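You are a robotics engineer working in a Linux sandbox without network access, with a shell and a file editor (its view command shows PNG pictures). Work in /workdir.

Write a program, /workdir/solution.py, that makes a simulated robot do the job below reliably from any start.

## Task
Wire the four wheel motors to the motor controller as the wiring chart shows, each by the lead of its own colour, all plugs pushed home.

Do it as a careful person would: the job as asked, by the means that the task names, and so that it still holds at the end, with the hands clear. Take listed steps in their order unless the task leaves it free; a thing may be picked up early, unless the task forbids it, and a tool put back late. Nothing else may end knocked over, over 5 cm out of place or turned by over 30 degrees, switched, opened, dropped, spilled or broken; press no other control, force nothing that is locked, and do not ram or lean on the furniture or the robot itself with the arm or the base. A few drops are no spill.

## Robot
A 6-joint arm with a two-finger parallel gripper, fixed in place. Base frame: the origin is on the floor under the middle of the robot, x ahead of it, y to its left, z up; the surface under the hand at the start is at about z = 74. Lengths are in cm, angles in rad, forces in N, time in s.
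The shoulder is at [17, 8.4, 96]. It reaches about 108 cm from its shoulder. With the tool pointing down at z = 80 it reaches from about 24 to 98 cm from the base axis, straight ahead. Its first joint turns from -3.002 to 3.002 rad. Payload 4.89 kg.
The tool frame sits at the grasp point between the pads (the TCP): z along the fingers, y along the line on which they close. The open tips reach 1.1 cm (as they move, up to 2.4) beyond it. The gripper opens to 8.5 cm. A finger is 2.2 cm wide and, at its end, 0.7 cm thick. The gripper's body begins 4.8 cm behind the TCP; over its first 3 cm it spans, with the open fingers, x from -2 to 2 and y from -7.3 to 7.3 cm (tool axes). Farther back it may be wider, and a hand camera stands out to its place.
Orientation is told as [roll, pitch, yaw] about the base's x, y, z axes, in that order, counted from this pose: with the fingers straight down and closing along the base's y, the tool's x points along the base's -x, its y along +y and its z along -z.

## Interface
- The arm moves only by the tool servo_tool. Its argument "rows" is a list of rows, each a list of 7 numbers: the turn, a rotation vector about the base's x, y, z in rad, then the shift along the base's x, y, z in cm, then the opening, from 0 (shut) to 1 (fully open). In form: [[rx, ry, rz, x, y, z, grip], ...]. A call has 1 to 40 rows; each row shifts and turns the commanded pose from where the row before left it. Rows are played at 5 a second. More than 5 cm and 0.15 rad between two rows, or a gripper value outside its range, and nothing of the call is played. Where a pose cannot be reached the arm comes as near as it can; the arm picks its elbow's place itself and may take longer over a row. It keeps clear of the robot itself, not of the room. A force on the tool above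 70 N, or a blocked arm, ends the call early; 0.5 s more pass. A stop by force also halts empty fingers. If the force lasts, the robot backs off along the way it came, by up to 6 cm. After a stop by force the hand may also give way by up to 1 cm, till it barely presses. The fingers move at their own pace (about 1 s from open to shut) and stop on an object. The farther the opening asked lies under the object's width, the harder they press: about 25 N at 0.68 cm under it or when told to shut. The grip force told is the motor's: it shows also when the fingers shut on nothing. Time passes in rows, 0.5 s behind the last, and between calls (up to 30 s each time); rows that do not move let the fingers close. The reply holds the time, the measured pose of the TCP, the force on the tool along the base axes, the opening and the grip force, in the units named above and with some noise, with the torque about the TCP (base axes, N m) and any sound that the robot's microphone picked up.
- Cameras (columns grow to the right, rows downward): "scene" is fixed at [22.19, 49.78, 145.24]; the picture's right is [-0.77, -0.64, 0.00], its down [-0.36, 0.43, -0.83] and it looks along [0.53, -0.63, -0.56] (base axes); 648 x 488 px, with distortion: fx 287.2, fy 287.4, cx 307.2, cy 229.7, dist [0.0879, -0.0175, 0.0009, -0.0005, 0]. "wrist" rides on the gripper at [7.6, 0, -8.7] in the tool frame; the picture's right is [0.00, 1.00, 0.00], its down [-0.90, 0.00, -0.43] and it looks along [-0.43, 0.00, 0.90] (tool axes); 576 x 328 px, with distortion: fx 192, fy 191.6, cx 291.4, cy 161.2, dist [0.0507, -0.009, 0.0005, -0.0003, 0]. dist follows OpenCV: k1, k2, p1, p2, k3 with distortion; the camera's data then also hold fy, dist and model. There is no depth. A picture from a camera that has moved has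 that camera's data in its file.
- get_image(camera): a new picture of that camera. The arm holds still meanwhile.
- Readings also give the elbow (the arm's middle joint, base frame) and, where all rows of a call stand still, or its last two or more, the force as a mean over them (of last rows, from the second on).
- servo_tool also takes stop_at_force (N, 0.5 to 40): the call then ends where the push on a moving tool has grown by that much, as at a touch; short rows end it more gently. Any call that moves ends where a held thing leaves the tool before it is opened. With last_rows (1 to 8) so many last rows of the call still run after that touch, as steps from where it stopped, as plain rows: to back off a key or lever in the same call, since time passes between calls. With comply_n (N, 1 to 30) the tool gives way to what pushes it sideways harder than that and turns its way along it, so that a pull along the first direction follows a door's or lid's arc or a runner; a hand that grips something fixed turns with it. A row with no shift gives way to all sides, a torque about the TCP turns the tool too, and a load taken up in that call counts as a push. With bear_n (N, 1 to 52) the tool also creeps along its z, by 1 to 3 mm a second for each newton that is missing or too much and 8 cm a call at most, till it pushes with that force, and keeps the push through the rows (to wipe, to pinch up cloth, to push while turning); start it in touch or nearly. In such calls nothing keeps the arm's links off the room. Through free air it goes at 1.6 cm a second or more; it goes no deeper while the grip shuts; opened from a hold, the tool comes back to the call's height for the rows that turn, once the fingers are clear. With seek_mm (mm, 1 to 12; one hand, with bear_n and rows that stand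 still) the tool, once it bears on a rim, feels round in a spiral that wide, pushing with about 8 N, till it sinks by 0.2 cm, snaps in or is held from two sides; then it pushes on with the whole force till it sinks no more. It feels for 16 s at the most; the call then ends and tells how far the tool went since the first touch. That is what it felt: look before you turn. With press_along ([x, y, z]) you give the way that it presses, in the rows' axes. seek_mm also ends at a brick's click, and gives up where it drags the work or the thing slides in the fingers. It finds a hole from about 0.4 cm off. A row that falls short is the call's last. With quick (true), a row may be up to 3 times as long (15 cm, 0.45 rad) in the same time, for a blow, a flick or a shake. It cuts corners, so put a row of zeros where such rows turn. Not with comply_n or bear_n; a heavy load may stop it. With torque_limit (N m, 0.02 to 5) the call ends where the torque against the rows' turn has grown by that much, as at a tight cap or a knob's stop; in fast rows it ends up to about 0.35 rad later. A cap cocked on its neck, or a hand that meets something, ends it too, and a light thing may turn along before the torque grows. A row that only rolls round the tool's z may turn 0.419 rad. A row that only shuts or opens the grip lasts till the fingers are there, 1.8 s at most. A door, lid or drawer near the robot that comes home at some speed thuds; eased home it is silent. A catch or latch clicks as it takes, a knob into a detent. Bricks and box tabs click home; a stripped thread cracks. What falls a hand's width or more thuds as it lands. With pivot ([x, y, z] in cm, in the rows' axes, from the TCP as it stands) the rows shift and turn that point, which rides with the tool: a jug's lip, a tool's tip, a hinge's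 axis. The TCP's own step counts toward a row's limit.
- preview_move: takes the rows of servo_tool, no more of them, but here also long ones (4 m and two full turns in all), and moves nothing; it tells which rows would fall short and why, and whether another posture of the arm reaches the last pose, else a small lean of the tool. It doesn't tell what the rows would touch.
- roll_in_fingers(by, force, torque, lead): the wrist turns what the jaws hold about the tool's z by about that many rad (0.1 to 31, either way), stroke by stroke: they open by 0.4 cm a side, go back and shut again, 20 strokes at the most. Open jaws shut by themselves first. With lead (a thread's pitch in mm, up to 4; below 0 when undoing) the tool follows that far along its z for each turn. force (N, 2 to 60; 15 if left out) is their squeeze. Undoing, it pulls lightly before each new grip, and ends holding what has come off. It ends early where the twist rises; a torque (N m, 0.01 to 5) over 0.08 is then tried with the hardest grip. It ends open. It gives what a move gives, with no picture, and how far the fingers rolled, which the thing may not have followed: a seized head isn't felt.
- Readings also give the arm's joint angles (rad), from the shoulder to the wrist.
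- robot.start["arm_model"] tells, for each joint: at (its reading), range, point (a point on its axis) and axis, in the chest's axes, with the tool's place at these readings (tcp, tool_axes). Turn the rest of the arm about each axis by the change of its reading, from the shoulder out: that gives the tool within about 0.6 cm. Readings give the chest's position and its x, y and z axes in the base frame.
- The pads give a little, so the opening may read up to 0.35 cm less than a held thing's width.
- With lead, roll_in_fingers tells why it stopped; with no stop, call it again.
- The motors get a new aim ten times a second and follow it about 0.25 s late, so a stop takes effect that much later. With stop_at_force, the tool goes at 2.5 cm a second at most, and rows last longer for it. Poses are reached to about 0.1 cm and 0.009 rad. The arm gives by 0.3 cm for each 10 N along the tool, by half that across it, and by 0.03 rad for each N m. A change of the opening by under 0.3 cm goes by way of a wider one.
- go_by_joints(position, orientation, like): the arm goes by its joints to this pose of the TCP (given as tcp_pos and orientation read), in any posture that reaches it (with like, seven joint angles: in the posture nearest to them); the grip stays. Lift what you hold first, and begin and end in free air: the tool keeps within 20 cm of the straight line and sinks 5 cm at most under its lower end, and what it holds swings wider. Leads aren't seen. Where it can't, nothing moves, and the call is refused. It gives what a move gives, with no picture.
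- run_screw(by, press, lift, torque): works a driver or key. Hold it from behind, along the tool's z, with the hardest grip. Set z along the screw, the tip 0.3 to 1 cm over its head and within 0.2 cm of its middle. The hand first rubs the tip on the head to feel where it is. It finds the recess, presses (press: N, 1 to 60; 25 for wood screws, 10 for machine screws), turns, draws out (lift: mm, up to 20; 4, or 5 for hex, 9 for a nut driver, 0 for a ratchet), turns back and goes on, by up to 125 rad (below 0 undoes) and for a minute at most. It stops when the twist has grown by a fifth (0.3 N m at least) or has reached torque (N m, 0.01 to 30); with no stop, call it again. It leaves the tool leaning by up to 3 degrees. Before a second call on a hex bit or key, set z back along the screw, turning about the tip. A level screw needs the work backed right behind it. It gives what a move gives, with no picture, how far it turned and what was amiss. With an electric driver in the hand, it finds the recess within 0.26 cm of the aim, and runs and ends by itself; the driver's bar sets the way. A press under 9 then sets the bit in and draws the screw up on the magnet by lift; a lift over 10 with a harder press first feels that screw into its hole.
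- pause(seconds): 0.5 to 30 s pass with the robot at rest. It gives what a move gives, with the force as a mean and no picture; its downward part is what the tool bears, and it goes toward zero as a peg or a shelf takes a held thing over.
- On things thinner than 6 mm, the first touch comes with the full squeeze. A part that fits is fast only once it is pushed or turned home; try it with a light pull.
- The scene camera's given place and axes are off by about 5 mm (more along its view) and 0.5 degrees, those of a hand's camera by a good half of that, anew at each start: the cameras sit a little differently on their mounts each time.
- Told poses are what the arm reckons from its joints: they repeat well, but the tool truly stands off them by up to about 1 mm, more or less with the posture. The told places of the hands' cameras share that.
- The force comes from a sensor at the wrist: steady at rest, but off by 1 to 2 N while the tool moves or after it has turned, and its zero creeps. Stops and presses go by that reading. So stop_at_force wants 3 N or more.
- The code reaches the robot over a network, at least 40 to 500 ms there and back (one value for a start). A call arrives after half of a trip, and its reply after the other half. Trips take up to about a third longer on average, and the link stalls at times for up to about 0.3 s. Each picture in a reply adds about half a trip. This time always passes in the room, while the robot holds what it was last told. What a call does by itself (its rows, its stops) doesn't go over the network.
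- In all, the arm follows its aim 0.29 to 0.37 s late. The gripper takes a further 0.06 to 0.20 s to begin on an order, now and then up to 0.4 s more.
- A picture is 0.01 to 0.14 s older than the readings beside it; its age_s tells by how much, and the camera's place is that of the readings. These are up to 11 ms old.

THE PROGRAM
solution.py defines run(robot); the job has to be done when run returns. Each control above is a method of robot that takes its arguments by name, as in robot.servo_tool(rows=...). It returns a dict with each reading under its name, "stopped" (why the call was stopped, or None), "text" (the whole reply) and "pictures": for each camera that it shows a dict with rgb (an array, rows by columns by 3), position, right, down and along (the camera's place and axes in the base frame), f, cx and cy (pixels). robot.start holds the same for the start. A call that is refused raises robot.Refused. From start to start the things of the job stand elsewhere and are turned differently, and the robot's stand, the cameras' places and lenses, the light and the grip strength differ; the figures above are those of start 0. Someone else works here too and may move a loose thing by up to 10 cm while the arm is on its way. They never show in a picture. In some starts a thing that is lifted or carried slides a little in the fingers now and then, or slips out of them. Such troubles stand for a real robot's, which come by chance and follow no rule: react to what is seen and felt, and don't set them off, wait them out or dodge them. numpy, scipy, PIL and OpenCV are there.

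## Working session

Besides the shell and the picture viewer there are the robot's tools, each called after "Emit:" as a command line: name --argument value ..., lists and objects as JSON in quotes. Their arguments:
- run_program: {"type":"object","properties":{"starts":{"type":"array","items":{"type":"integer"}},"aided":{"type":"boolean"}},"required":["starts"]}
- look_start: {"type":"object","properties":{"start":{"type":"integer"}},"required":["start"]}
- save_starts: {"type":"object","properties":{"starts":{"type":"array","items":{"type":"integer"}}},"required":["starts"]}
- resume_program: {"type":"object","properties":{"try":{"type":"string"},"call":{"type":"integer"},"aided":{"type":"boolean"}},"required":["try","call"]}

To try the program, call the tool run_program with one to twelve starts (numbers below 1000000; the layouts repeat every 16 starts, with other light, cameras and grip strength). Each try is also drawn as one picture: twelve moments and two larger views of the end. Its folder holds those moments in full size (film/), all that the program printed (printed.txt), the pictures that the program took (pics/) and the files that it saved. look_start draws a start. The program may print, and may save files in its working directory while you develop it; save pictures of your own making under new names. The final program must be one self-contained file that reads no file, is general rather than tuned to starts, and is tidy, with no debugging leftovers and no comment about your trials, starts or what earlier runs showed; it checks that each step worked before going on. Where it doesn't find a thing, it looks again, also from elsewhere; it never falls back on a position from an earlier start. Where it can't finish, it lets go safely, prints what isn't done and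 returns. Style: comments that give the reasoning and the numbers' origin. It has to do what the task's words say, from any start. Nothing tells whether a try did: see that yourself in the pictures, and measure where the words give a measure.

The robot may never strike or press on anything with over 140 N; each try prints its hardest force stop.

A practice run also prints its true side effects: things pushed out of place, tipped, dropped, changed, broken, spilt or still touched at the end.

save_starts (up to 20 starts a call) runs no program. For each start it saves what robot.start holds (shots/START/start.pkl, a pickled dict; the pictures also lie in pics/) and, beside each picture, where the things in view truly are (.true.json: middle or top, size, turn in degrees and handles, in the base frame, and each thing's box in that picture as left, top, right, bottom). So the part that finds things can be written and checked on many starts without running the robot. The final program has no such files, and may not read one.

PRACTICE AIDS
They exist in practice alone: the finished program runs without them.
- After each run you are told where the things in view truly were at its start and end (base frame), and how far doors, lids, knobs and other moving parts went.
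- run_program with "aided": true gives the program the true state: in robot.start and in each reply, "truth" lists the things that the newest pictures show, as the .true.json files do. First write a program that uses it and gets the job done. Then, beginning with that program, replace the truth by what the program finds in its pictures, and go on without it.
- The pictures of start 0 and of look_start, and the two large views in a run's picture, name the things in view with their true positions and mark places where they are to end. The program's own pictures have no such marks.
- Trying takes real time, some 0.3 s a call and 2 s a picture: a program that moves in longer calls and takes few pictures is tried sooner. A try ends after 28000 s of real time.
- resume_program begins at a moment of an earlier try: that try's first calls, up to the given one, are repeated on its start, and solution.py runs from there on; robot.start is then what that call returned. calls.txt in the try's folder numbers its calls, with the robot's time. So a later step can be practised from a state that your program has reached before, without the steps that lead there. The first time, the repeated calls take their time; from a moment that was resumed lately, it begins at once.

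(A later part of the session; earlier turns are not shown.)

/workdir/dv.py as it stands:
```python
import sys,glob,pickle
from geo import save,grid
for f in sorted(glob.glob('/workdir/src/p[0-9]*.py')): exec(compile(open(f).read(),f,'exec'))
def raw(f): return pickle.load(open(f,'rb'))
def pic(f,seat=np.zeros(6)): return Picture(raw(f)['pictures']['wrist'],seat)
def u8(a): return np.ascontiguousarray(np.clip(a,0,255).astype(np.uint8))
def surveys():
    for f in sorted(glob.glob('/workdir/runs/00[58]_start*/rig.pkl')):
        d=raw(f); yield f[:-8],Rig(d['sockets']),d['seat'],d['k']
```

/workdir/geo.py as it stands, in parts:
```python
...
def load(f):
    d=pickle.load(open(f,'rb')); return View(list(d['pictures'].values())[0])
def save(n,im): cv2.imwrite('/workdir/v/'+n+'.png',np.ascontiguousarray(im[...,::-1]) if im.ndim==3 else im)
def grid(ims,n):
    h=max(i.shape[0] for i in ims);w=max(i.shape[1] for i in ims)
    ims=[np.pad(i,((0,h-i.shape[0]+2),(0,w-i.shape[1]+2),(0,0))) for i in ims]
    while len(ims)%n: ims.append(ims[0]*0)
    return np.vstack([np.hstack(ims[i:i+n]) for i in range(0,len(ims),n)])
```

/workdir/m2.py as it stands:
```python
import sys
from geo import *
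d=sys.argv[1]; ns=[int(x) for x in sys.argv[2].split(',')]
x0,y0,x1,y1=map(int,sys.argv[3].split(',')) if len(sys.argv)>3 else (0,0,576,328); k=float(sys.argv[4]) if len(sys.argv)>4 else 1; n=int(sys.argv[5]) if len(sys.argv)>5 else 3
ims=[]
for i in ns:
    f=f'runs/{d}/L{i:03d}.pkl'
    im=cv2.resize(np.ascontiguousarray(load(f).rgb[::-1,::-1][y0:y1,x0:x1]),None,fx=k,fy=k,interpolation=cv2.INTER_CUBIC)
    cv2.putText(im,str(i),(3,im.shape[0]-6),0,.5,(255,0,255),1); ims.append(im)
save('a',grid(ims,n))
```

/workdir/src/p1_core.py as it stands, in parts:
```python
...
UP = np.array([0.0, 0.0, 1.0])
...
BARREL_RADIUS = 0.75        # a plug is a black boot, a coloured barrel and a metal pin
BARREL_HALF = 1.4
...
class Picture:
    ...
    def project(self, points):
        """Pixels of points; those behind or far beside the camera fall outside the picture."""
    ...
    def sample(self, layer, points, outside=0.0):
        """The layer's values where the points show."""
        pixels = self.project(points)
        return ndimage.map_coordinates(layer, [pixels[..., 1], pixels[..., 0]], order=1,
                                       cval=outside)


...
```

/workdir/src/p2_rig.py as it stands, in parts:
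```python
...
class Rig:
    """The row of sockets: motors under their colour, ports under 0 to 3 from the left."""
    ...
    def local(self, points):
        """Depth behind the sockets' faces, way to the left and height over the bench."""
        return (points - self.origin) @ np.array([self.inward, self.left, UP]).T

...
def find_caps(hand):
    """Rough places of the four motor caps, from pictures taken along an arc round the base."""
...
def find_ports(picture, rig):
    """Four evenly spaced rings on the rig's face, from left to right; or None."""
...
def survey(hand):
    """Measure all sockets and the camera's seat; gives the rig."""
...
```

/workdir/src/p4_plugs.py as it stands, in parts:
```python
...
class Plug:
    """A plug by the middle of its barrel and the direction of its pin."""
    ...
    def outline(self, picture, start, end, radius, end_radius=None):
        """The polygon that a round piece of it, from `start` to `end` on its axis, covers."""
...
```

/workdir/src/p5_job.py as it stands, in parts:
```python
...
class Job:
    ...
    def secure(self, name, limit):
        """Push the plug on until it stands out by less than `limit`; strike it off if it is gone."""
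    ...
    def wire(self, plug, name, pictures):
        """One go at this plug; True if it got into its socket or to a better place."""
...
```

View /workdir/v/a.png

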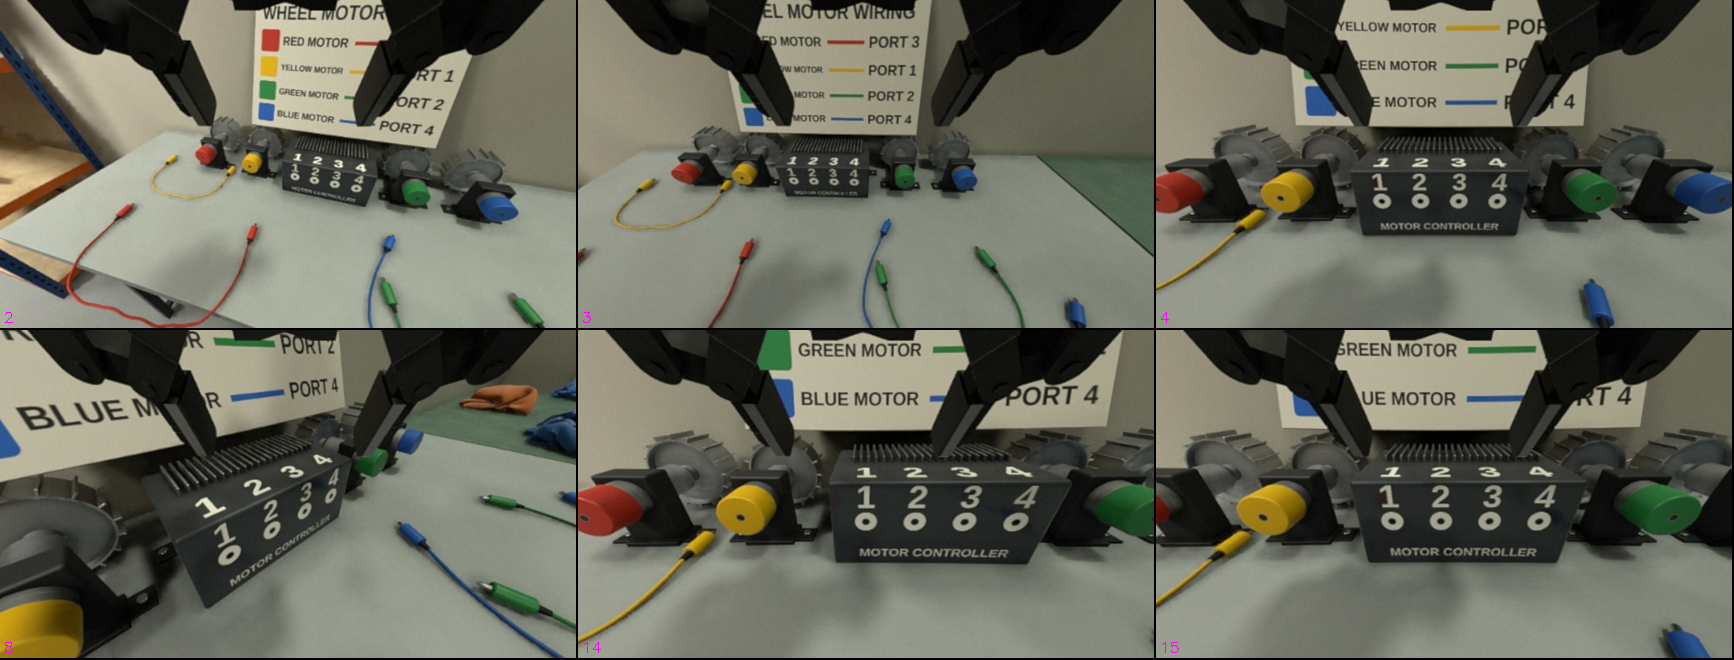

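```bash
cd /workdir && free -m | head -2; cat /sys/fs/cgroup/memory.max /sys/fs/cgroup/memory.events /sys/fs/cgroup/memory.peak 2>/dev/null; dmesg 2>/dev/null | tail -3; df -h /workdir | tail -1; ls runs/010_start25 | grep -v pkl; tail -4 runs/010_start25/log.txt | cut -c1-200; ls -l --time-style=full-iso runs/010_start25/log.txt runs/010_start30/log.txt; cat > t8.py <<'E'
from dv import *
np.set_printoptions(precision=2,suppress=True,linewidth=200)
for d in ('runs/010_start21','runs/010_start23'):
    class H:
        n=0; seat=np.zeros(6); place=np.array([41.76,-24.96,103.95])
        def can_reach(s,*a): return True
        def look_from(s,*a): s.n+=1; return pic(f'{d}/L{s.n-1:03d}.pkl',s.seat)
    import dv
    o=socket_match
    def sm(p,r,n,*a):
        m,g=o(p,r,n,*a); print(f'{h.n-1}:{n}:{m.max():.2f}',end=' '); return m,g
    dv.socket_match=sm; h=H()
    try: survey(h)
    except GiveUp as e: print(e)
E
python3 t8.py | cut -c1-1500
```

```text
               total        used        free      shared  buff/cache   available
Mem:            3984         369        2911          13         930        3615
/dev/vda        252G  3.0G   79G   4% /
log.txt
pics
printed.txt
solution.py
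604       st [-2.79  2.3   7.33] {'stop_at_force': 4} row 10: force [] op 1.48 
613       st [-1.95  2.33  7.64] {'bear_n': 15, 'seek_mm': 3} row 6: sank ['went: [0.55, -0.52, 0.27]', 'heard: snap'] op 1.48 [-5.97, 4.83, 0.5]
616       st [-1.94  2.33  7.65] {'stop_at_force': 10} row 6: force [] op 1.48 
616 #89 insert (1) -> True
-rw-r--r-- 1 agent agent 10892 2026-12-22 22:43:28.654585570 +0000 runs/010_start25/log.txt
-rw-r--r-- 1 agent agent 10364 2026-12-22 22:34:12.620203516 +0000 runs/010_start30/log.txt
4:0:0.79 4:yellow:0.98 4:green:0.97 4:0:0.78 4:1:0.79 4:2:0.79 4:3:0.79 5:red:0.97 5:yellow:0.94 6:red:0.93 6:yellow:0.93 6:0:0.79 6:1:0.79 7:red:0.94 7:yellow:0.97 7:0:0.73 7:1:0.00 7:2:0.00 7:3:0.00 8:red:0.00 8:yellow:0.24 8:0:0.70 8:1:0.72 8:2:0.72 8:3:0.76 9:yellow:0.92 9:green:0.90 9:0:0.77 9:1:0.79 9:2:0.79 9:3:0.77 10:green:0.24 10:blue:0.00 10:0:0.76 10:1:0.73 10:2:0.74 10:3:0.73 11:green:0.97 11:blue:0.94 11:0:0.00 11:1:0.00 11:2:0.00 11:3:0.73 12:green:0.93 12:blue:0.94 12:2:0.79 12:3:0.80 13:green:0.93 13:blue:0.97 14:red:0.26 14:yellow:0.98 14:green:0.26 14:0:0.74 14:1:0.75 14:2:0.74 14:3:0.74 15:yellow:0.99 15:green:0.98 15:0:0.73 15:1:0.74 15:2:0.74 15:3:0.74 16:yellow:0.99 16:green:0.98 16:0:0.74 16:1:0.74 16:2:0.75 16:3:0.75 17:yellow:0.24 17:green:0.98 17:blue:0.72 17:0:0.74 17:1:0.74 17:2:0.73 17:3:0.75 18:yellow:0.96 18:green:0.00 18:0:0.73 18:1:0.72 18:2:0.72 18:3:0.73 19:yellow:0.96 19:green:0.24 19:0:0.74 19:1:0.73 19:2:0.72 19:3:0.72 20:yellow:0.94 20:green:0.99 20:blue:0.00 20:0:0.75 20:1:0.74 20:2:0.74 20:3:0.74 21:green:0.99 21:blue:0.00 21:0:0.76 21:1:0.74 21:2:0.74 21:3:0.72 22:red:0.00 22:yellow:0.98 22:0:0.72 22:1:0.74 22:2:0.75 22:3:0.77 23:red:0.00 23:yellow:0.99 23:green:0.90 23:0:0.72 23:1:0.74 23:2:0.74 23:3:0.75 24:yellow:0.20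 24:green:0.93 24:0:0.71 24:1:0.72 24:2:0.73 24:3:0.74 25:yellow:0.00 25:green:0.95 25:0:0.71 25:1:0.71 25:2:0.73 25:3:0.74 these sockets could not be measured: [0, 1, 2, 3]
4:0:0.78 4:yellow:0.99 4:green:0.97 4:0:0.77 4:1:0.77 4:2:0.78 4:3:0.78 5:red:0.98 5:yellow:0.96 6:red:0.94 6:yellow:0.94 6:0:0.76 6:1:0.75 7:red:0.96 7:yellow:0.98 7:0:0.71 7:1:0.00 7:2:0.00 7:3:0.00 8:red:0.00 8:yellow:0.24 8:0:0.70 8:1:0.71 8:2:0.72 8:3:0.74 9:yellow:0.94 9:green:0.91 9:0:0.77 9:1:0.77 9:2:0.77 9:3:0.75 10:green:0.24 10:blue:0.00 10:0:0.73 10:1:0.71 10:2:0.69 10:3:0.69 11:green:0.98 11:blue:0.95 11:0:0.00 11:1:0.00 11:2:0.00 11:3:0.74 12:green:0.94 12:blue:0.95 12:2:0.78 12:3:0.78 13:green:0.94 13:blue:0.98 14:red:0.32 14:yellow:0.99 14:green:0.24 14:0:0.75 14:1:0.75 14:2:0.74 14:3:0.76 15:yellow:0.99 15:green:0.97 15:0:0.74 15:1:0.75 15:2:0.75 15:3:0.75 16:yellow:0.99 16:green:0.97 16:0:0.73 16:1:0.75 16:2:0.76 16:3:0.76 17:yellow:0.24 17:green:0.98 17:blue:0.39 17:0:0.75 17:1:0.74 17:2:0.75 17:3:0.75 18:yellow:0.97 18:green:0.00 18:0:0.74 18:1:0.74 18:2:0.74 18:3:0.74 19:yellow:0.97 19:green:0.24 19:0:0.75 19:1:0.74 19:2:0.74 19:3:0.74 20:yellow:0.96 20:green:0.99 20:blue:0.00 20:0:0.76 20:1:0.75 20:2:0.75 20:3:0.74 21:green:0.99 21:blue:0.00 21:0:0.76 21:1:0.75 21:2:0.74 21:3:0.73 22:red:0.00 22:yellow:0.99 22:0:0.74 22:1:0.76 22:2:0.75 22:3:0.78 23:red:0.00 23:yellow:0.99 23:green:0.91 23:0:0.73 23:1:0.75 23:2:0.75 23:3:0.76 24:yellow:0.19 24:green:0.93 24:0:0.72 24:1:0.73 24:2:0.75 24:3:0.75 25:yellow:0.00 25:green:0.96 25:0:0.73 25:1:0.73 25:2:0.74 25:3:0.75 these sockets could not be measured: [0, 1, 2, 3]
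```

```bash
cd /workdir && cat > t9.py <<'E'
from dv import *
import dv,json
np.set_printoptions(precision=2,suppress=True,linewidth=200)
for s in range(16):
    T=json.load(open(glob.glob(f'shots/{s}/pics/*wrist.true.json')[0])); T=T if isinstance(T,list) else T.get('things',T)
    print(s,{tuple(t['size']) for t in T if 'plug' in t['name']},end=' ')
print()
ims=[]; oa=adjust
for d in sorted(glob.glob('runs/010_*'))+['runs/009_start0','runs/009_start1','runs/009_start12']:
    class H:
        n=0; seat=np.zeros(6); place=np.array([41.76,-24.96,103.95])
        def can_reach(s,*a): return True
        def look_from(s,*a): s.n+=1; return pic(f'{d}/L{s.n-1:03d}.pkl',s.seat)
    h=H(); rig=Rig(find_caps(h)); rig = Rig({c: p - rig.inward for c, p in rig.sockets.items()})
    p=h.look_from(); P=find_ports(p,rig)
    rr=np.arange(0,1.5,.1); prof=np.mean([[p.sample(p.white,P[k]+r*(np.outer(np.cos(np.arange(24)*.262),rig.left)+np.outer(np.sin(np.arange(24)*.262),UP))).mean() for r in rr] for k in P],0)
    print(d[-7:],np.linalg.norm(P[0]-P[3]).round(2),(prof/prof.max()*99).astype(int))
E
python3 t9.py
```

```text
0 {(1.5, 1.5, 4.8)} 1 {(1.5, 1.5, 4.8)} 2 {(1.5, 1.5, 4.8)} 3 {(1.5, 1.5, 4.8)} 4 {(1.5, 1.5, 4.8)} 5 {(1.5, 1.5, 4.8)} 6 {(1.5, 1.5, 4.8)} 7 {(1.5, 1.5, 4.8)} 8 {(1.5, 1.5, 4.8)} 9 {(1.5, 1.5, 4.8)} 10 {(1.5, 1.5, 4.8)} 11 {(1.5, 1.5, 4.8)} 12 {(1.5, 1.5, 4.8)} 13 {(1.5, 1.5, 4.8)} 14 {(1.5, 1.5, 4.8)} 15 {(1.5, 1.5, 4.8)} 
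start18 13.6 [10 13 25 50 77 93 98 99 98 92 69 41 25 21 23]
start19 13.04 [22 28 45 65 82 93 98 99 94 82 64 44 30 24 25]
start20 12.84 [17 23 41 64 83 94 98 99 94 80 60 39 28 25 26]
start21 14.16 [ 6  8 20 45 73 92 97 98 99 96 81 53 30 20 20]
start22 13.64 [ 6  7 17 44 77 95 97 97 99 95 73 37 22 19 21]
start23 14.2 [ 9 10 19 42 74 93 98 98 99 98 84 52 30 23 23]
start24 13.0 [ 7 11 26 53 81 95 98 99 97 84 56 32 23 23 25]
start25 13.88 [ 4  5 12 38 73 94 97 97 99 96 74 39 21 18 19]
start26 12.96 [ 8  7 13 42 82 96 96 96 99 85 46 20 17 19 20]
start27 13.72 [ 4  5 14 41 75 94 97 97 99 95 70 37 21 20 21]
start29 13.2 [22 30 47 66 82 93 98 99 94 84 67 48 33 26 25]
start30 13.48 [ 6  7 19 47 78 95 98 99 98 92 66 37 21 19 21]
_start0 13.12 [ 6  6 14 44 81 96 97 97 99 88 53 23 18 19 20]
_start1 13.76 [ 7  7 15 40 75 94 97 97 99 95 72 36 21 20 21]
start12 13.84 [ 7  5  5 30 73 96 97 96 98 99 72 28 14 15 16]
```

```bash
cd /workdir && grep -E "gap|seek_mm|secure" runs/010_start29/log.txt | sed -n '1,75p' | grep -v "secure.*True" | cut -c1-150 | sed -e "s/{'bear_n'://; s/'seek_mm'://; s/row 6: //"; for d in runs/010_*; do echo $d $(grep " gap " $d/log.txt | head -24 | sed -e 's/.*gap (\(.\).*) -> /\1:/'); done
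```

```text
93       st [-1.94 -6.75  7.58]  15,  3} sank ['went: [0.53, -0.53, 0.1]', 'heard: snap'] op 1.49 [-4.4, 5.22, 0.63]
100 #24 gap (3) -> -0.01
149       st [ -1.99 -31.02   7.93]  15,  3} sank ['went: [0.65, -0.68, 0.4]', 'heard: snap'] op 1.49 [-5.19, 5.21, 1.31]
156 #32 gap (blue) -> -0.10
208       st [ -1.95 -18.     8.07]  15,  3} sank ['went: [0.65, -0.61, 0.21]', 'heard: snap'] op 1.49 [-5.5, 5.5, 1.56]
215 #40 gap (green) -> -0.13
314       st [-3.47  2.09  7.16]  15,  3} sank ['went: [0.33, -0.61, 0.23]'] op 1.49 [-5.17, 6.36, 0.36]
325 #53 gap (1) -> 0.23
377       st [-1.99 -2.25  7.65]  15,  3} sank ['went: [0.68, -0.68, 0.29]', 'heard: snap'] op 1.49 [-5.49, 4.97, 1.75]
384 #61 gap (2) -> 0.02
447       st [-2.12 18.13  8.34]  15,  3} sank ['went: [0.49, -0.32, 0.24]'] op 1.49 [-5.17, 6.28, 1.31]
457 #69 gap (yellow) -> 0.41
474       st [-2.31 18.    7.77]  20,  1} sank ['went: [0.26, -0.27, 0.06]', 'heard: snap'] op 1.49 [-5.51, 6.62, 1.03]
479 #70 gap (yellow) -> 0.07
576       st [-1.94 31.06  8.06]  15,  3} sank ['went: [0.54, -0.49, 0.11]', 'heard: snap'] op 1.49 [-6.27, 4.56, 0.9]
583 #84 gap (red) -> 0.04
703       st [-1.79  6.76  7.41]  15,  3} sank ['went: [0.69, -0.63, 0.37]', 'heard: snap'] op 1.49 [-5.94, 4.92, 1.21]
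711 #92 gap (0) -> 0.01
715 #93 gap (blue) -> -0.07
718 #94 gap (green) -> -0.05
746       st [ -2.17 -18.02   7.69]  20,  1}  ['went: [-0.01, -0.01, 0.0]'] op 1.49 [-5.3, 5.47, 0.33]
752 #95 gap (green) -> -0.06
755 #96 gap (3) -> 0.03
758 #97 gap (2) -> 0.01
761 #98 gap (1) -> 0.25
763 #99 gap (0) -> -0.02
766 #100 gap (yellow) -> 0.20
795       st [-2.53 18.05  7.86]  20,  1}  ['went: [0.03, -0.01, 0.01]'] op 1.49 [-6.82, 5.19, 1.61]
802 #101 gap (yellow) -> 0.34
829       st [-2.71 18.02  7.76]  20,  1}  ['went: [0.0, 0.0, -0.01]'] op 1.49 [-6.16, 4.33, 0.72]
835 #102 gap (yellow) -> 0.35
863       st [-2.67 18.05  7.78]  20,  1}  ['went: [0.02, 0.0, 0.0]'] op 1.49 [-6.53, 4.51, 0.35]
867 #102 secure (yellow 0.13) -> False
870 #103 gap (red) -> 0.09
876 #104 gap (blue) -> -0.05
879 #105 gap (green) -> -0.06
881 #106 gap (3) -> 0.03
884 #107 gap (2) -> 0.02
887 #108 gap (1) -> 0.22
890 #109 gap (0) -> 0.02
892 #110 gap (yellow) -> 0.34
920       st [-2.75 18.02  7.76]  20,  1}  ['went: [0.02, -0.01, 0.01]'] op 1.49 [-6.05, 4.67, 0.36]
926 #111 gap (yellow) -> 0.30
954       st [-2.64 18.06  7.84]  20,  1}  ['went: [0.04, 0.01, 0.01]'] op 1.49 [-4.29, 6.73, 1.8]
960 #112 gap (yellow) -> 0.31
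987       st [-2.69 18.04  7.8 ]  20,  1}  ['went: [0.01, 0.0, 0.01]'] op 1.49 [-6.19, 5.57, 0.58]
991 #112 secure (yellow -inf) -> False
994 #113 gap (red) -> 0.03
999 #114 gap (blue) -> -0.07
1002 #115 gap (green) -> -0.06
1005 #116 gap (3) -> 0.00
runs/010_start18 3:0.02 y:0.02 2:0.01 0:0.01 r:-0.03 b:-0.12 g:None 1:0.01 g:-0.05 b:-0.09 g:-0.09 3:0.05 2:0.05 1:0.05 0:0.04 y:0.05 r:0.01
runs/010_start19 2:0.00 r:0.04 0:0.01 b:-0.03 3:0.03 g:-0.09 1:0.05 y:None y:0.06 b:-0.03 g:-0.03 g:-0.04 3:0.02 2:0.03 1:0.07 0:0.07 0:-0.02 y:0.05 r:0.03
runs/010_start20 2:0.03 y:0.15 y:0.00 0:0.14 0:0.02 g:-0.08 r:-0.02 b:-0.04 3:0.02 1:0.08 b:-0.04 g:-0.04 3:0.03 2:0.04 1:0.05 0:-0.01 y:0.02 r:-0.01
runs/010_start21
runs/010_start22 2:-0.00 0:-0.00 y:-0.03 r:-0.04 3:0.01 1:0.07 b:-0.08 g:0.35 g:-0.07 b:-0.10 g:-0.06 3:0.05 2:0.02 1:0.08 0:0.03 y:-0.03 r:-0.00
runs/010_start23
runs/010_start24 3:0.41 3:0.01 0:0.04 g:-0.05 1:0.09 b:-0.07 y:0.05 r:-0.03 2:0.01 b:-0.06 g:-0.05 3:0.05 2:0.02 1:0.07 0:0.10 y:0.09 r:-0.01
runs/010_start25 2:0.02 3:0.03 y:-0.02 0:-0.02 r:-0.04 b:-0.07 g:-0.05
runs/010_start26 0:0.01 y:-0.07 1:0.01 3:-0.00 g:-0.07 b:-0.05 r:-0.04 2:0.01 b:-0.07 g:-0.08 3:0.03 2:0.02 1:0.03 0:0.20 0:0.01 y:None r:-0.02 y:-0.04 b:-0.08 g:-0.07 3:0.04 2:-0.00 1:0.03 0:0.00
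runs/010_start27 2:0.01 3:0.42 3:0.02 r:-0.00 0:0.02 y:0.46 y:0.01 g:-0.07 1:0.08 b:-0.08 b:-0.08 g:-0.04 3:0.05 2:0.07 1:0.07 0:0.04 y:0.03 r:0.09 r:0.03
runs/010_start29 3:-0.01 b:-0.10 g:-0.13 1:0.23 2:0.02 y:0.41 y:0.07 r:0.04 0:0.01 b:-0.07 g:-0.05 g:-0.06 3:0.03 2:0.01 1:0.25 0:-0.02 y:0.20 y:0.34 y:0.35 r:0.09 b:-0.05 g:-0.06 3:0.03 2:0.02
runs/010_start30 0:-0.01 1:0.04 3:0.01 g:-0.11 b:-0.07 y:0.01 2:-0.02
```

```bash
cd /workdir && cat > lg.sh <<'E'
# lg.sh run from to
awk -v a=$2 -v b=$3 '{if(match($0,/ #[0-9]+ /)){n=substr($0,RSTART+2,RLENGTH-3)+0}; if(n>=a&&n<=b)print}' runs/$1/log.txt | grep -v "check_hold.*True\|secure.*True\|wire.*True" | sed -e "s/{'bear_n'://; s/'seek_mm'://; s/row [0-9]*: //; s/'stop_at_force': /F/; s/force \[\]//; s/  */ /g" | cut -c1-${4:-170}
E
sh lg.sh 010_start29 43 53; echo; sh lg.sh 010_start29 66 76; python3 - <<'E'
from dv import *
np.set_printoptions(precision=2,suppress=True,linewidth=200)
d='runs/010_start29'; R=raw(d+'/rig.pkl'); rig=Rig(R['sockets'])
for n,name in ((52,1),(97,1),(68,'yellow'),(69,'yellow'),(99,'yellow'),(100,'yellow'),(101,'yellow'),(289,'yellow')):
    t=min([t for t in raw(f'{d}/L{n:03d}.pkl')['truth'] if 'plug' in t['name']],key=lambda t:np.linalg.norm(t['centre']-rig.sockets[name])); print(n,rig.local(np.array(t['centre'])),t['yaw'],t['tilt'],rig.local(rig.sockets[name]))
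E
python3 m2.py 010_start29 52,97,68,69,99,100,101,289 228,90,348,190 3 4
```

```text
225 #43 choices () -> ((16.46 g[ -4.11 -15.92 0.75]@20/0 1) (43.33 r[-15.6 14.51 0.75]@-2/0 2) (49.26 r[-13.8 42.88 0.75]@-7/0 red) (51.18 y[ 0.81 44.14 0.75]@-1/0 yellow
233 #45 close_look (g[ -4.11 -15.92 0.75]@20/0) -> (g[ -4.11 -15.94 0.75]@22/0)
233 #45 cheapest (()) -> None
233 #45 cheapest () -> grip[-14.97 -17.65] lean0.03 op1.7 c0.98 e0.0
244 #45 pinch (grip[-14.97 -17.65] lean0.03 op1.7 c0.98 e0.0 0.04 1.00) -> True
253 #45 draw_clear (g[ -4.11 -15.94 0.75]@22/0 arr12) -> True
262 #48 choices () -> ((22.04 g[ -7.94 -15.29 0.75]@-44/0 1) (43.48 r[-15.63 14.55 0.75]@-3/0 2) (49.40 r[-13.82 42.9 0.75]@-6/0 red) (52.31 y[ 0.77 44.18 0.75]@-3/0 yell
270 #50 close_look (g[ -7.94 -15.29 0.75]@-44/0) -> (g[ -7.91 -15.47 0.75]@-42/0)
270 #50 cheapest () -> grip[ -8.13 -15.27] lean0.15 op3.2 c0.21 e2.0
282 #50 pinch (grip[ -8.13 -15.27] lean0.15 op3.2 c0.21 e2.0 1.15 1.70) -> True
282 hold: fit [ 1.15 0. -0. ] tilt -0>-1 held [-1.47 0. 2.18] true [ 1.16 -0.04 0.05] tilt 91
296 #51 carry (1) -> True
296 hold: fit [-0. -0. 0.25] tilt 0>-6 held [-1.51 0. 1.94] true [0.02 0.06 0.03] tilt 93
302 st [-4.24 2.27 6.94] {F4} op 1.49 
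314 st [-3.47 2.09 7.16] 15, 3} sank ['went: [0.33, -0.61, 0.23]'] op 1.49 [-5.17, 6.36, 0.36]
317 #52 is_fast () -> True
320 st [-3.38 2.09 7.2 ] {F10} force ['heard: snap'] op 1.49 
320 #52 insert (1) -> True
325 #53 gap (1) -> 0.23

400 #66 close_look (y[ 0.79 44.17 0.75]@0/0) -> (y[ 0.75 44.2 0.75]@-1/0)
400 #66 cheapest () -> grip[ 0.45 44.21] lean0.15 op3.2 c0.00 e0.0
410 #66 pinch (grip[ 0.45 44.21] lean0.15 op3.2 c0.00 e0.0 1.15 1.70) -> True
410 hold: fit [-0.03 0. -0. ] tilt 0>3 held [-0.34 0. 1.98] true [ 0.02 -0.02 -0.05] tilt 90
431 #67 carry (yellow) -> True
431 hold: fit [-0. 0. -0.05] tilt -0>1 held [-0.34 0. 2.03] true [ 0.01 0.03 -0.03] tilt 87
436 st [-2.92 18. 8.09] {F4} op 1.49 
447 st [-2.12 18.13 8.34] 15, 3} sank ['went: [0.49, -0.32, 0.24]'] op 1.49 [-5.17, 6.28, 1.31]
450 #68 is_fast () -> True
452 st [-2.1 18.13 8.36] {F10} op 1.49 
452 #68 insert (yellow) -> True
457 #69 gap (yellow) -> 0.41
466 #69 pinch (grip[-2.33 18.01] lean0.15 op2.6 c0.00 e0.0 1.10 1.80) -> True
474 st [-2.31 18. 7.77] 20, 1} sank ['went: [0.26, -0.27, 0.06]', 'heard: snap'] op 1.49 [-5.51, 6.62, 1.03]
477 #69 press_home (yellow 0.41) -> True
479 #70 gap (yellow) -> 0.07
489 #73 choices () -> ((27.87 y[-0.74 23.35 0.75]@106/0 0) (41.88 r[-14.62 39.23 0.75]@67/0 red))
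496 #75 close_look (y[-0.74 23.35 0.75]@106/0) -> (y[-0.83 23.5 0.75]@105/0)
496 #75 cheapest () -> grip[-0.75 23.21] lean0.03 op3.2 c0.15 e0.0
510 #75 pinch (grip[-0.75 23.21] lean0.03 op3.2 c0.15 e0.0 1.15 1.70) -> True
510 hold: fit [0. 0. 0.] tilt 0>0 held [-0.26 -0. 1.86] true [0.11 0.01 0.05] tilt 90
510 #76 check_hold ((0.50 0.05 0 0 0.02)) -> False
518 #76 lay_down () -> None
518 #76 wire (y[-0.74 23.35 0.75]@106/0 0) -> False
52 [-1.65  2.17  5.4 ] -138.0 93 [0.   2.25 5.49]
97 [-1.58  2.24  5.4 ] -138.0 93 [0.   2.25 5.49]
68 [-1.88 18.08  6.1 ] -136.0 89 [-0.03 18.01  6.  ]
69 [-1.53 18.01  6.1 ] -135.0 88 [-0.03 18.01  6.  ]
99 [-1.53 18.01  6.  ] -134.0 91 [-0.03 18.01  6.  ]
100 [-1.53 18.01  6.  ] -136.0 91 [-0.03 18.01  6.  ]
101 [-1.53 18.01  6.  ] -135.0 91 [-0.03 18.01  6.  ]
289 [-1.53 18.01  6.  ] -135.0 90 [-0.03 18.01  6.  ]
```

View /workdir/v/a.png

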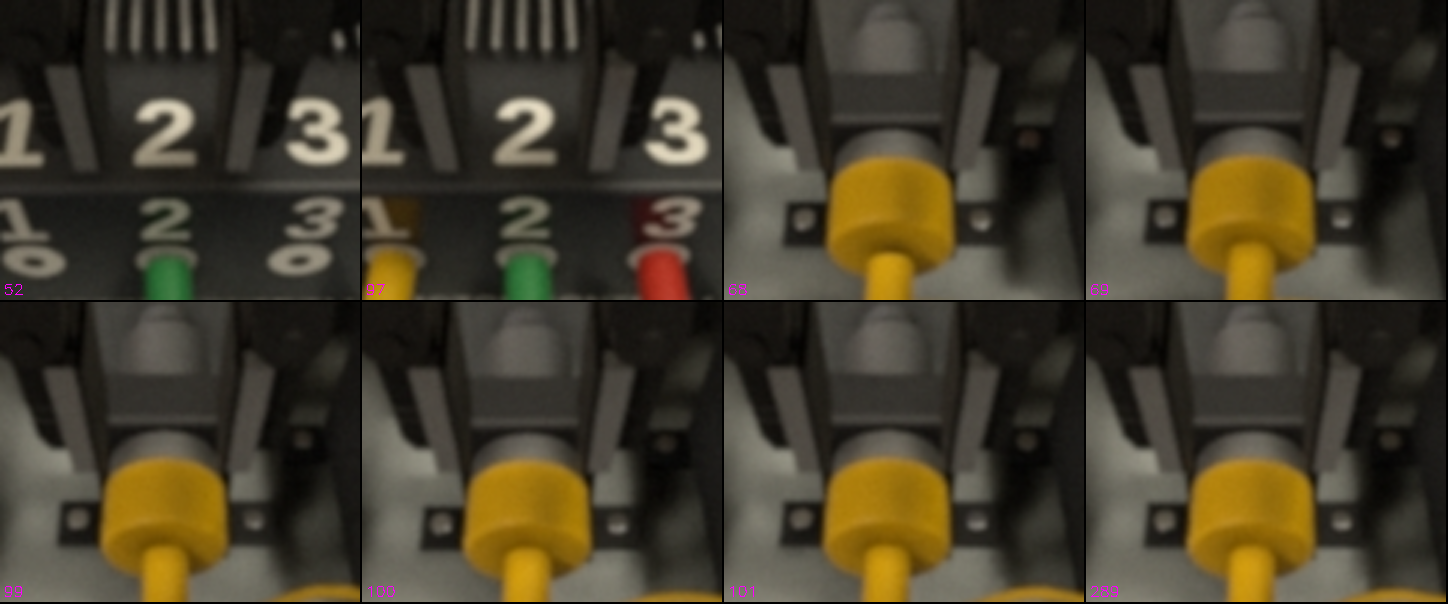

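```bash
cd /workdir && python3 m2.py 010_start29 69,74,75,91,99,101 170,90,430,290 2 3; for s in 18 19; do sh lg.sh 010_start$s $([ $s = 18 ] && echo 73 81 || echo 77 85); echo; done;  sh lg.sh 010_start26 105 109
```

```text
507 #73 close_look (g[ 9.05 -42.7 0.75]@25/0) -> (g[ 9.11 -42.67 0.75]@25/0)
507 #73 cheapest () -> grip[ 8.83 -42.8 ] lean0.32 op3.2 c0.25 e0.0
518 #73 pinch (grip[ 8.83 -42.8 ] lean0.32 op3.2 c0.25 e0.0 1.15 1.70) -> True
518 hold: fit [ 0.11 -0. -0. ] tilt -0>-2 held [-0.38 -0. 2.32] true [ 0.08 -0. -0.05] tilt 90
543 #74 carry (green) -> True
543 hold: fit [-0. 0. 0.29] tilt 0>11 held [-0.48 0. 2.05] true [-0.02 -0. -0.07] tilt 92
549 st [ -3.11 -18.07 7.9 ] {F4} op 1.48 
567 st [ -2.75 -17.96 7.99] 15, 3} ['went: [0.31, -0.16, 0.06]'] op 1.48 [-5.52, 5.88, 0.69]
570 #75 is_fast () -> True
574 st [ -2.73 -18. 8.03] {F10} op 1.48 
574 #75 insert (green) -> True
587 #78 gap (green) -> None
602 #78 pinch (grip[ -2.11 -18.02] lean0.15 op2.6 c0.00 e0.0 1.10 1.80) -> False
602 #78 press_home (green 0.20) -> False
602 #78 secure (green -inf) -> False
602 #78 wire (g[ 9.05 -42.7 0.75]@25/0 green) -> False
614 #81 choices () -> ((27.00 g[ -6.1 -12.78 0.75]@-10/0 1) (47.39 g[ -0.05 -22.38 0.75]@28/0 green))

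499 #77 carry (yellow) -> True
499 hold: fit [-0. 0. 0.42] tilt 0>17 held [-0.35 0. 2. ] true [ 0.13 -0.07 0.04] tilt 91
506 st [-2.74 18.05 7.88] {F4} op 1.49 
515 st [-1.04 18.26 8.47] 15, 3} sank ['went: [1.33, -1.04, 0.57]'] op 1.49 [-5.74, 6.19, 1.5]
518 #78 is_fast () -> False
523 hold: fit [0. 0. 0.] tilt -0>-0 held [-0.28 -0. 2. ] true [-0.37 0.01 -0.88] tilt 40
548 st [-1.2 18.35 8.31] 15, 6} ['went: [0.41, 0.08, 0.33]'] op 1.49 [-5.51, 5.42, 0.31]
552 #79 is_fast () -> True
554 st [-1.19 18.2 8.52] {F10} op 1.49 
554 #79 insert (yellow) -> True
566 #82 gap (yellow) -> None
583 #82 pinch (grip[-2.12 18.02] lean0.15 op2.6 c0.00 e0.0 1.10 1.80) -> False
583 #82 press_home (yellow 0.20) -> False
583 #82 secure (yellow -inf) -> False
583 #82 wire (y[-6.33 31.2 0.75]@36/0 yellow) -> False
595 #85 choices () -> ((50.65 y[-2.16 20.72 0.75]@-24/0 yellow))

753 #105 gap (0) -> 0.20
763 #105 pinch (grip[-2.09 6.76] lean0.15 op2.6 c0.00 e0.0 1.10 1.80) -> True
781 st [-2.31 6.78 7.22] 20, 1} ['went: [0.15, -0.14, 0.02]'] op 1.48 [-6.04, 4.97, 0.13]
785 #105 press_home (0 0.20) -> True
787 #106 gap (0) -> 0.01
796 #109 gap (yellow) -> None
810 #109 pinch (grip[-2.14 18. ] lean0.15 op2.6 c0.00 e0.0 1.10 1.80) -> False
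810 #109 press_home (yellow 0.20) -> False
810 #109 secure (yellow -0.01) -> False
```

View /workdir/v/a.png

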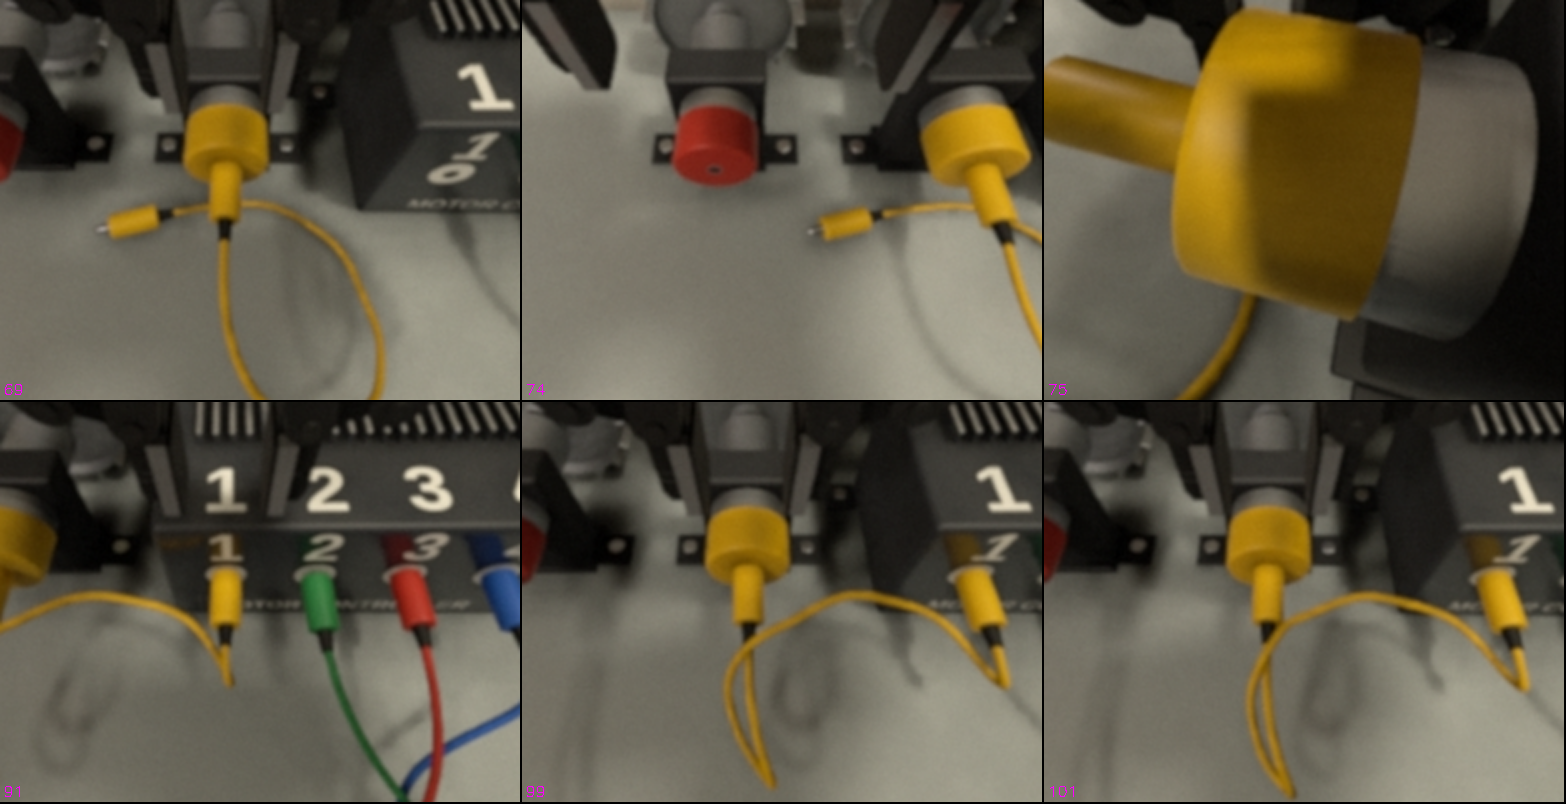

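```bash
cd /workdir && cat > t3.py <<'E'
from dv import *
ims=[]
for a in sys.argv[1:]:
    d,n=a.split(':'); d='runs/'+d; R=raw(d+'/rig.pkl'); rig=Rig(R['sockets'])
    for n in n.split(','):
        h=f'{d}/H{int(n):03d}.pkl'
        H=raw(h); p=pic(h.replace('/H','/L'),R['seat']); g=Plug(*H['g'])
        c=p.project(g.centre).astype(int); k=3
        im=u8(p.rgb[c[1]-50:c[1]+40,c[0]-40:c[0]+40]*1.3); im=cv2.resize(im,None,fx=k,fy=k,interpolation=cv2.INTER_CUBIC)
        o=(g.outline(p,-BARREL_HALF,BARREL_HALF,BARREL_RADIUS)-[c[0]-40,c[1]-50]+.5)*k-.5
        cv2.polylines(im,[o.astype(np.int32)],True,(255,0,255),1)
        ims.append(np.ascontiguousarray(im[::-1,::-1]))
save('a',grid(ims,min(7,len(ims))))
E
python3 t3.py 010_start18:73,74 010_start19:76,77,78 010_start29:50,51
cat > tr.py <<'E'
# track: for each socket print the true depth whenever it changes
from dv import *
for d in sorted(glob.glob('runs/'+sys.argv[1])):
    try: R=raw(d+'/rig.pkl')
    except: continue
    rig=Rig(R['sockets']); last={}; out=[]
    for f in sorted(glob.glob(d+'/L*.pkl'))[:150]:
        T=[rig.local(np.array(t['centre'])) for t in raw(f).get('truth') or [] if 'plug' in t['name']]
        for n,s in rig.sockets.items():
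            s=rig.local(s)
            for t in T:
                if np.linalg.norm(t-s-[-1.5,0,0])<0.9:
                    g=s[0]-t[0]-1.45
                    if n not in last or abs(g-last[n])>0.11:
                        if n in last or g>.15: out.append(f'{str(n)[0]}@{f[-7:-4].lstrip("0")}:{g:.2f}')
                        last[n]=g
    print(d[5:],' '.join(out))
E
python3 tr.py '010_*'; grep -h "hold:" runs/010_*/log.txt | awk 'NR%1==0' | python3 -c "
import sys,re,numpy as np
np.set_printoptions(precision=2,suppress=True)
A=[]
for l in sys.stdin:
    v=[float(x) for x in re.findall(r'-?\d+\.?\d*',l)]
    if len(v)==13: A.append(v[1:])
A=np.array(A); s=A[:,2]==0
for n,B in (('bench',A[s]),('socket',A[~s])): print(n,len(B),'fit-true',(B[:,:3]-B[:,8:11]).mean(0),(B[:,:3]-B[:,8:11]).std(0),'true',B[:,8:11].mean(0),B[:,8:11].std(0),'tilt fit',B[:,4].mean(),B[:,4].std(),'true',B[:,11].mean(),B[:,11].std()); print(B[np.abs(B[:,8:11]).max(1)>.3])
"
```

```text
010_start18 
010_start19 
010_start20 y@39:-0.08 0@58:-0.04
010_start22 g@92:0.23 g@93:-0.13
010_start24 3@28:0.43 3@29:0.01
010_start25 
010_start26 0@41:0.16 0@105:-0.05
010_start27 3@30:0.42 3@31:0.07 y@55:0.50 y@56:0.08
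010_start29 1@52:0.20 y@68:0.41 y@69:0.05
010_start30 
bench 90 fit-true [-0.07 -0.    0.02] [0.09 0.04 0.1 ] true [ 0.03  0.   -0.02] [0.14 0.04 0.1 ] tilt fit 0.05555555555555555 1.608043055746892 true 89.28888888888889 5.391854853891387
[[ 0.    0.    0.   -0.   -0.   -0.28 -0.    2.   -0.37  0.01 -0.88 40.  ]
 [ 1.15  0.   -0.   -0.   -1.   -1.47  0.    2.18  1.16 -0.04  0.05 91.  ]]
socket 76 fit-true [-0.07 -0.01  0.06] [0.07 0.04 0.11] true [0.07 0.01 0.  ] [0.07 0.04 0.05] tilt fit 1.8157894736842106 2.9811271548817584 true 90.27631578947368 1.690520662637202
[]
```

View /workdir/v/a.png

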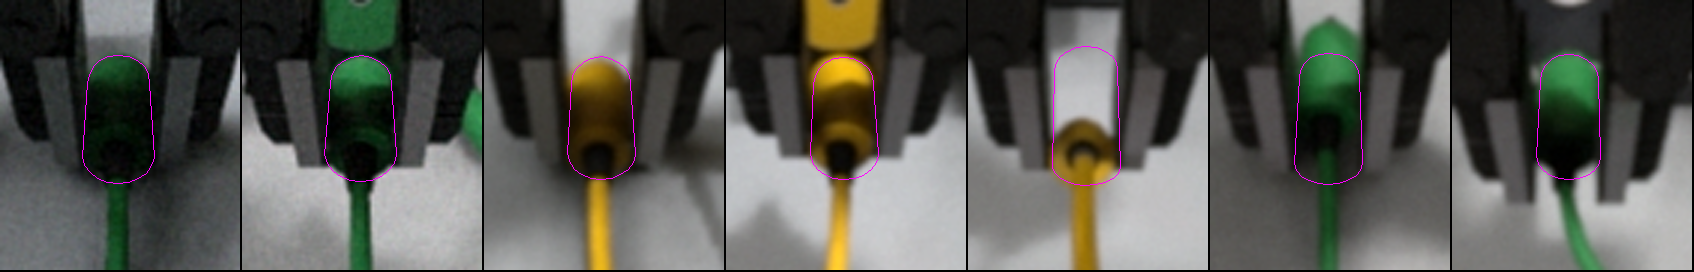

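```bash
cd /workdir && sh lg.sh 010_start26 39 41 230; echo; grep -h -B4 "draw_clear" runs/010_start{20,22,24,26}/log.txt | grep -E "cheapest|draw_clear" | sed -e 's/  */ /g; s/cheapest () -> //; s/cheapest (()) -> //' | cut -d' ' -f2- | paste - - - | sed -e 's/\t#[0-9]*/ |/g'| cut -c1-190; python3 m2.py 010_start26 15,37,39,40,41,42
```

```text
200 #39 choices () -> ((24.88 r[ 3.31 11.56 0.75]@-6/0 2) (28.67 g[-14.03 -7.33 0.75]@-10/0 1) (49.72 r[ 7.3 40.2 0.75]@-9/0 red) (59.26 b[ -1.47 -11.17 0.75]@7/0 3) (66.47 b[ 0.86 -40.06 0.75]@5/0 blue) (78.80 g[-17.07 -26.04 0.7
207 #41 close_look (r[ 3.31 11.56 0.75]@-6/0) -> (r[ 3.02 11.73 0.75]@1/0)
207 #41 cheapest (()) -> None
207 #41 cheapest () -> grip[-7.98 14.32] lean0.25 op1.7 c1.16 e0.0
219 #41 pinch (grip[-7.98 14.32] lean0.25 op1.7 c1.16 e0.0 0.04 1.00) -> True
224 st [-15.17 16.36 3.45] {F6} op 0.29 
230 st [-17.76 17.88 13.93] {} ['heard: pop'] op 2.56 
230 #41 draw_clear (r[ 3.02 11.73 0.75]@1/0 arr13) -> False
230 #41 wire (r[ 3.31 11.56 0.75]@-6/0 2) -> False

#31 None | grip[-2.92 36.28] lean0.03 op1.7 c0.14 e0.0 | draw_clear (y[ 0.41 35.39 0.75]@-17/0 arr13) -> True
#45 None | grip[-6.99 8.56] lean0.03 op1.7 c0.68 e0.0 | draw_clear (y[-4.86 15.63 0.75]@82/0 arr13) -> True
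#50 None | grip[-6.72 6.07] lean0.03 op1.7 c0.48 e0.0 | draw_clear (y[-4.25 10.9 0.75]@69/0 arr13) -> True
#88 grip[-10.66 -6.65] lean0.15 op2.3 c2.06 e2.0 | grip[-19.11 -7.58] lean0.03 op1.7 c1.01 e0.0 | draw_clear (g[-10.37 -6.74 0.75]@-17/0 arr13) -> True
#93 grip[-14.19 -6.09] lean0.15 op3.2 c2.61 e2.0 | grip[-18.21 -7.11] lean0.03 op1.7 c0.38 e0.0 | draw_clear (g[-13.9 -6.01 0.75]@14/0 arr13) -> True
#106 grip[-16.12 -6.24] lean0.15 op2.3 c2.62 e2.0 | grip[-19.89 -7.96] lean0.03 op1.7 c0.31 e0.0 | draw_clear (g[-15.85 -6.11 0.75]@25/0 arr13) -> True
#67 grip[-16.13 -22.78] lean0.15 op2.3 c1.29 e0.0 | grip[-18.15 -16.05] lean0.03 op1.7 c0.80 e0.0 | draw_clear (g[-15.98 -23.04 0.75]@-60/0 arr13) -> True
#72 None | grip[ -5. -29.86] lean0.03 op1.7 c0.98 e0.0 | draw_clear (b[ 2.38 -37.02 0.75]@-30/0 arr13) -> True
#85 grip[-18.32 -18.98] lean0.15 op3.2 c3.21 e2.0 | grip[-20.66 -9.41] lean0.03 op1.7 c1.07 e0.0 | draw_clear (g[-18.18 -19.25 0.75]@-62/0 arr13) -> True
#21 None | grip[-4. -9.99] lean0.03 op1.7 c0.43 e0.0 | draw_clear (b[ 2.28 -11.38 0.75]@-16/0 arr13) -> True
#90 grip[-12.77 13.35] lean0.15 op2.3 c3.69 e2.0 | grip[-16.85 12.72] lean0.03 op1.7 c0.25 e0.0 | draw_clear (r[-12.47 13.36 0.75]@3/0 arr13) -> True
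#28 None | grip[-3.41 23.43] lean0.03 op1.7 c0.21 e0.0 | draw_clear (y[ 1. 22.87 0.75]@-9/0 arr13) -> True
#41 grip[-7.98 14.32] lean0.25 op1.7 c1.16 e0.0 | draw_clear (r[ 3.02 11.73 0.75]@1/0 arr13) -> False | grip[-16.44 -23.35] lean0.15 op2.3 c1.01 e0.0
#54 grip[-18.11 -18.51] lean0.03 op1.7 c0.65 e0.0 | draw_clear (g[-16.31 -23.62 0.75]@-64/0 arr13) -> True | None
#91 grip[-8.03 14.88] lean0.03 op1.7 c0.34 e0.0 | draw_clear (r[-2.73 13.62 0.75]@-14/0 arr13) -> True	
```

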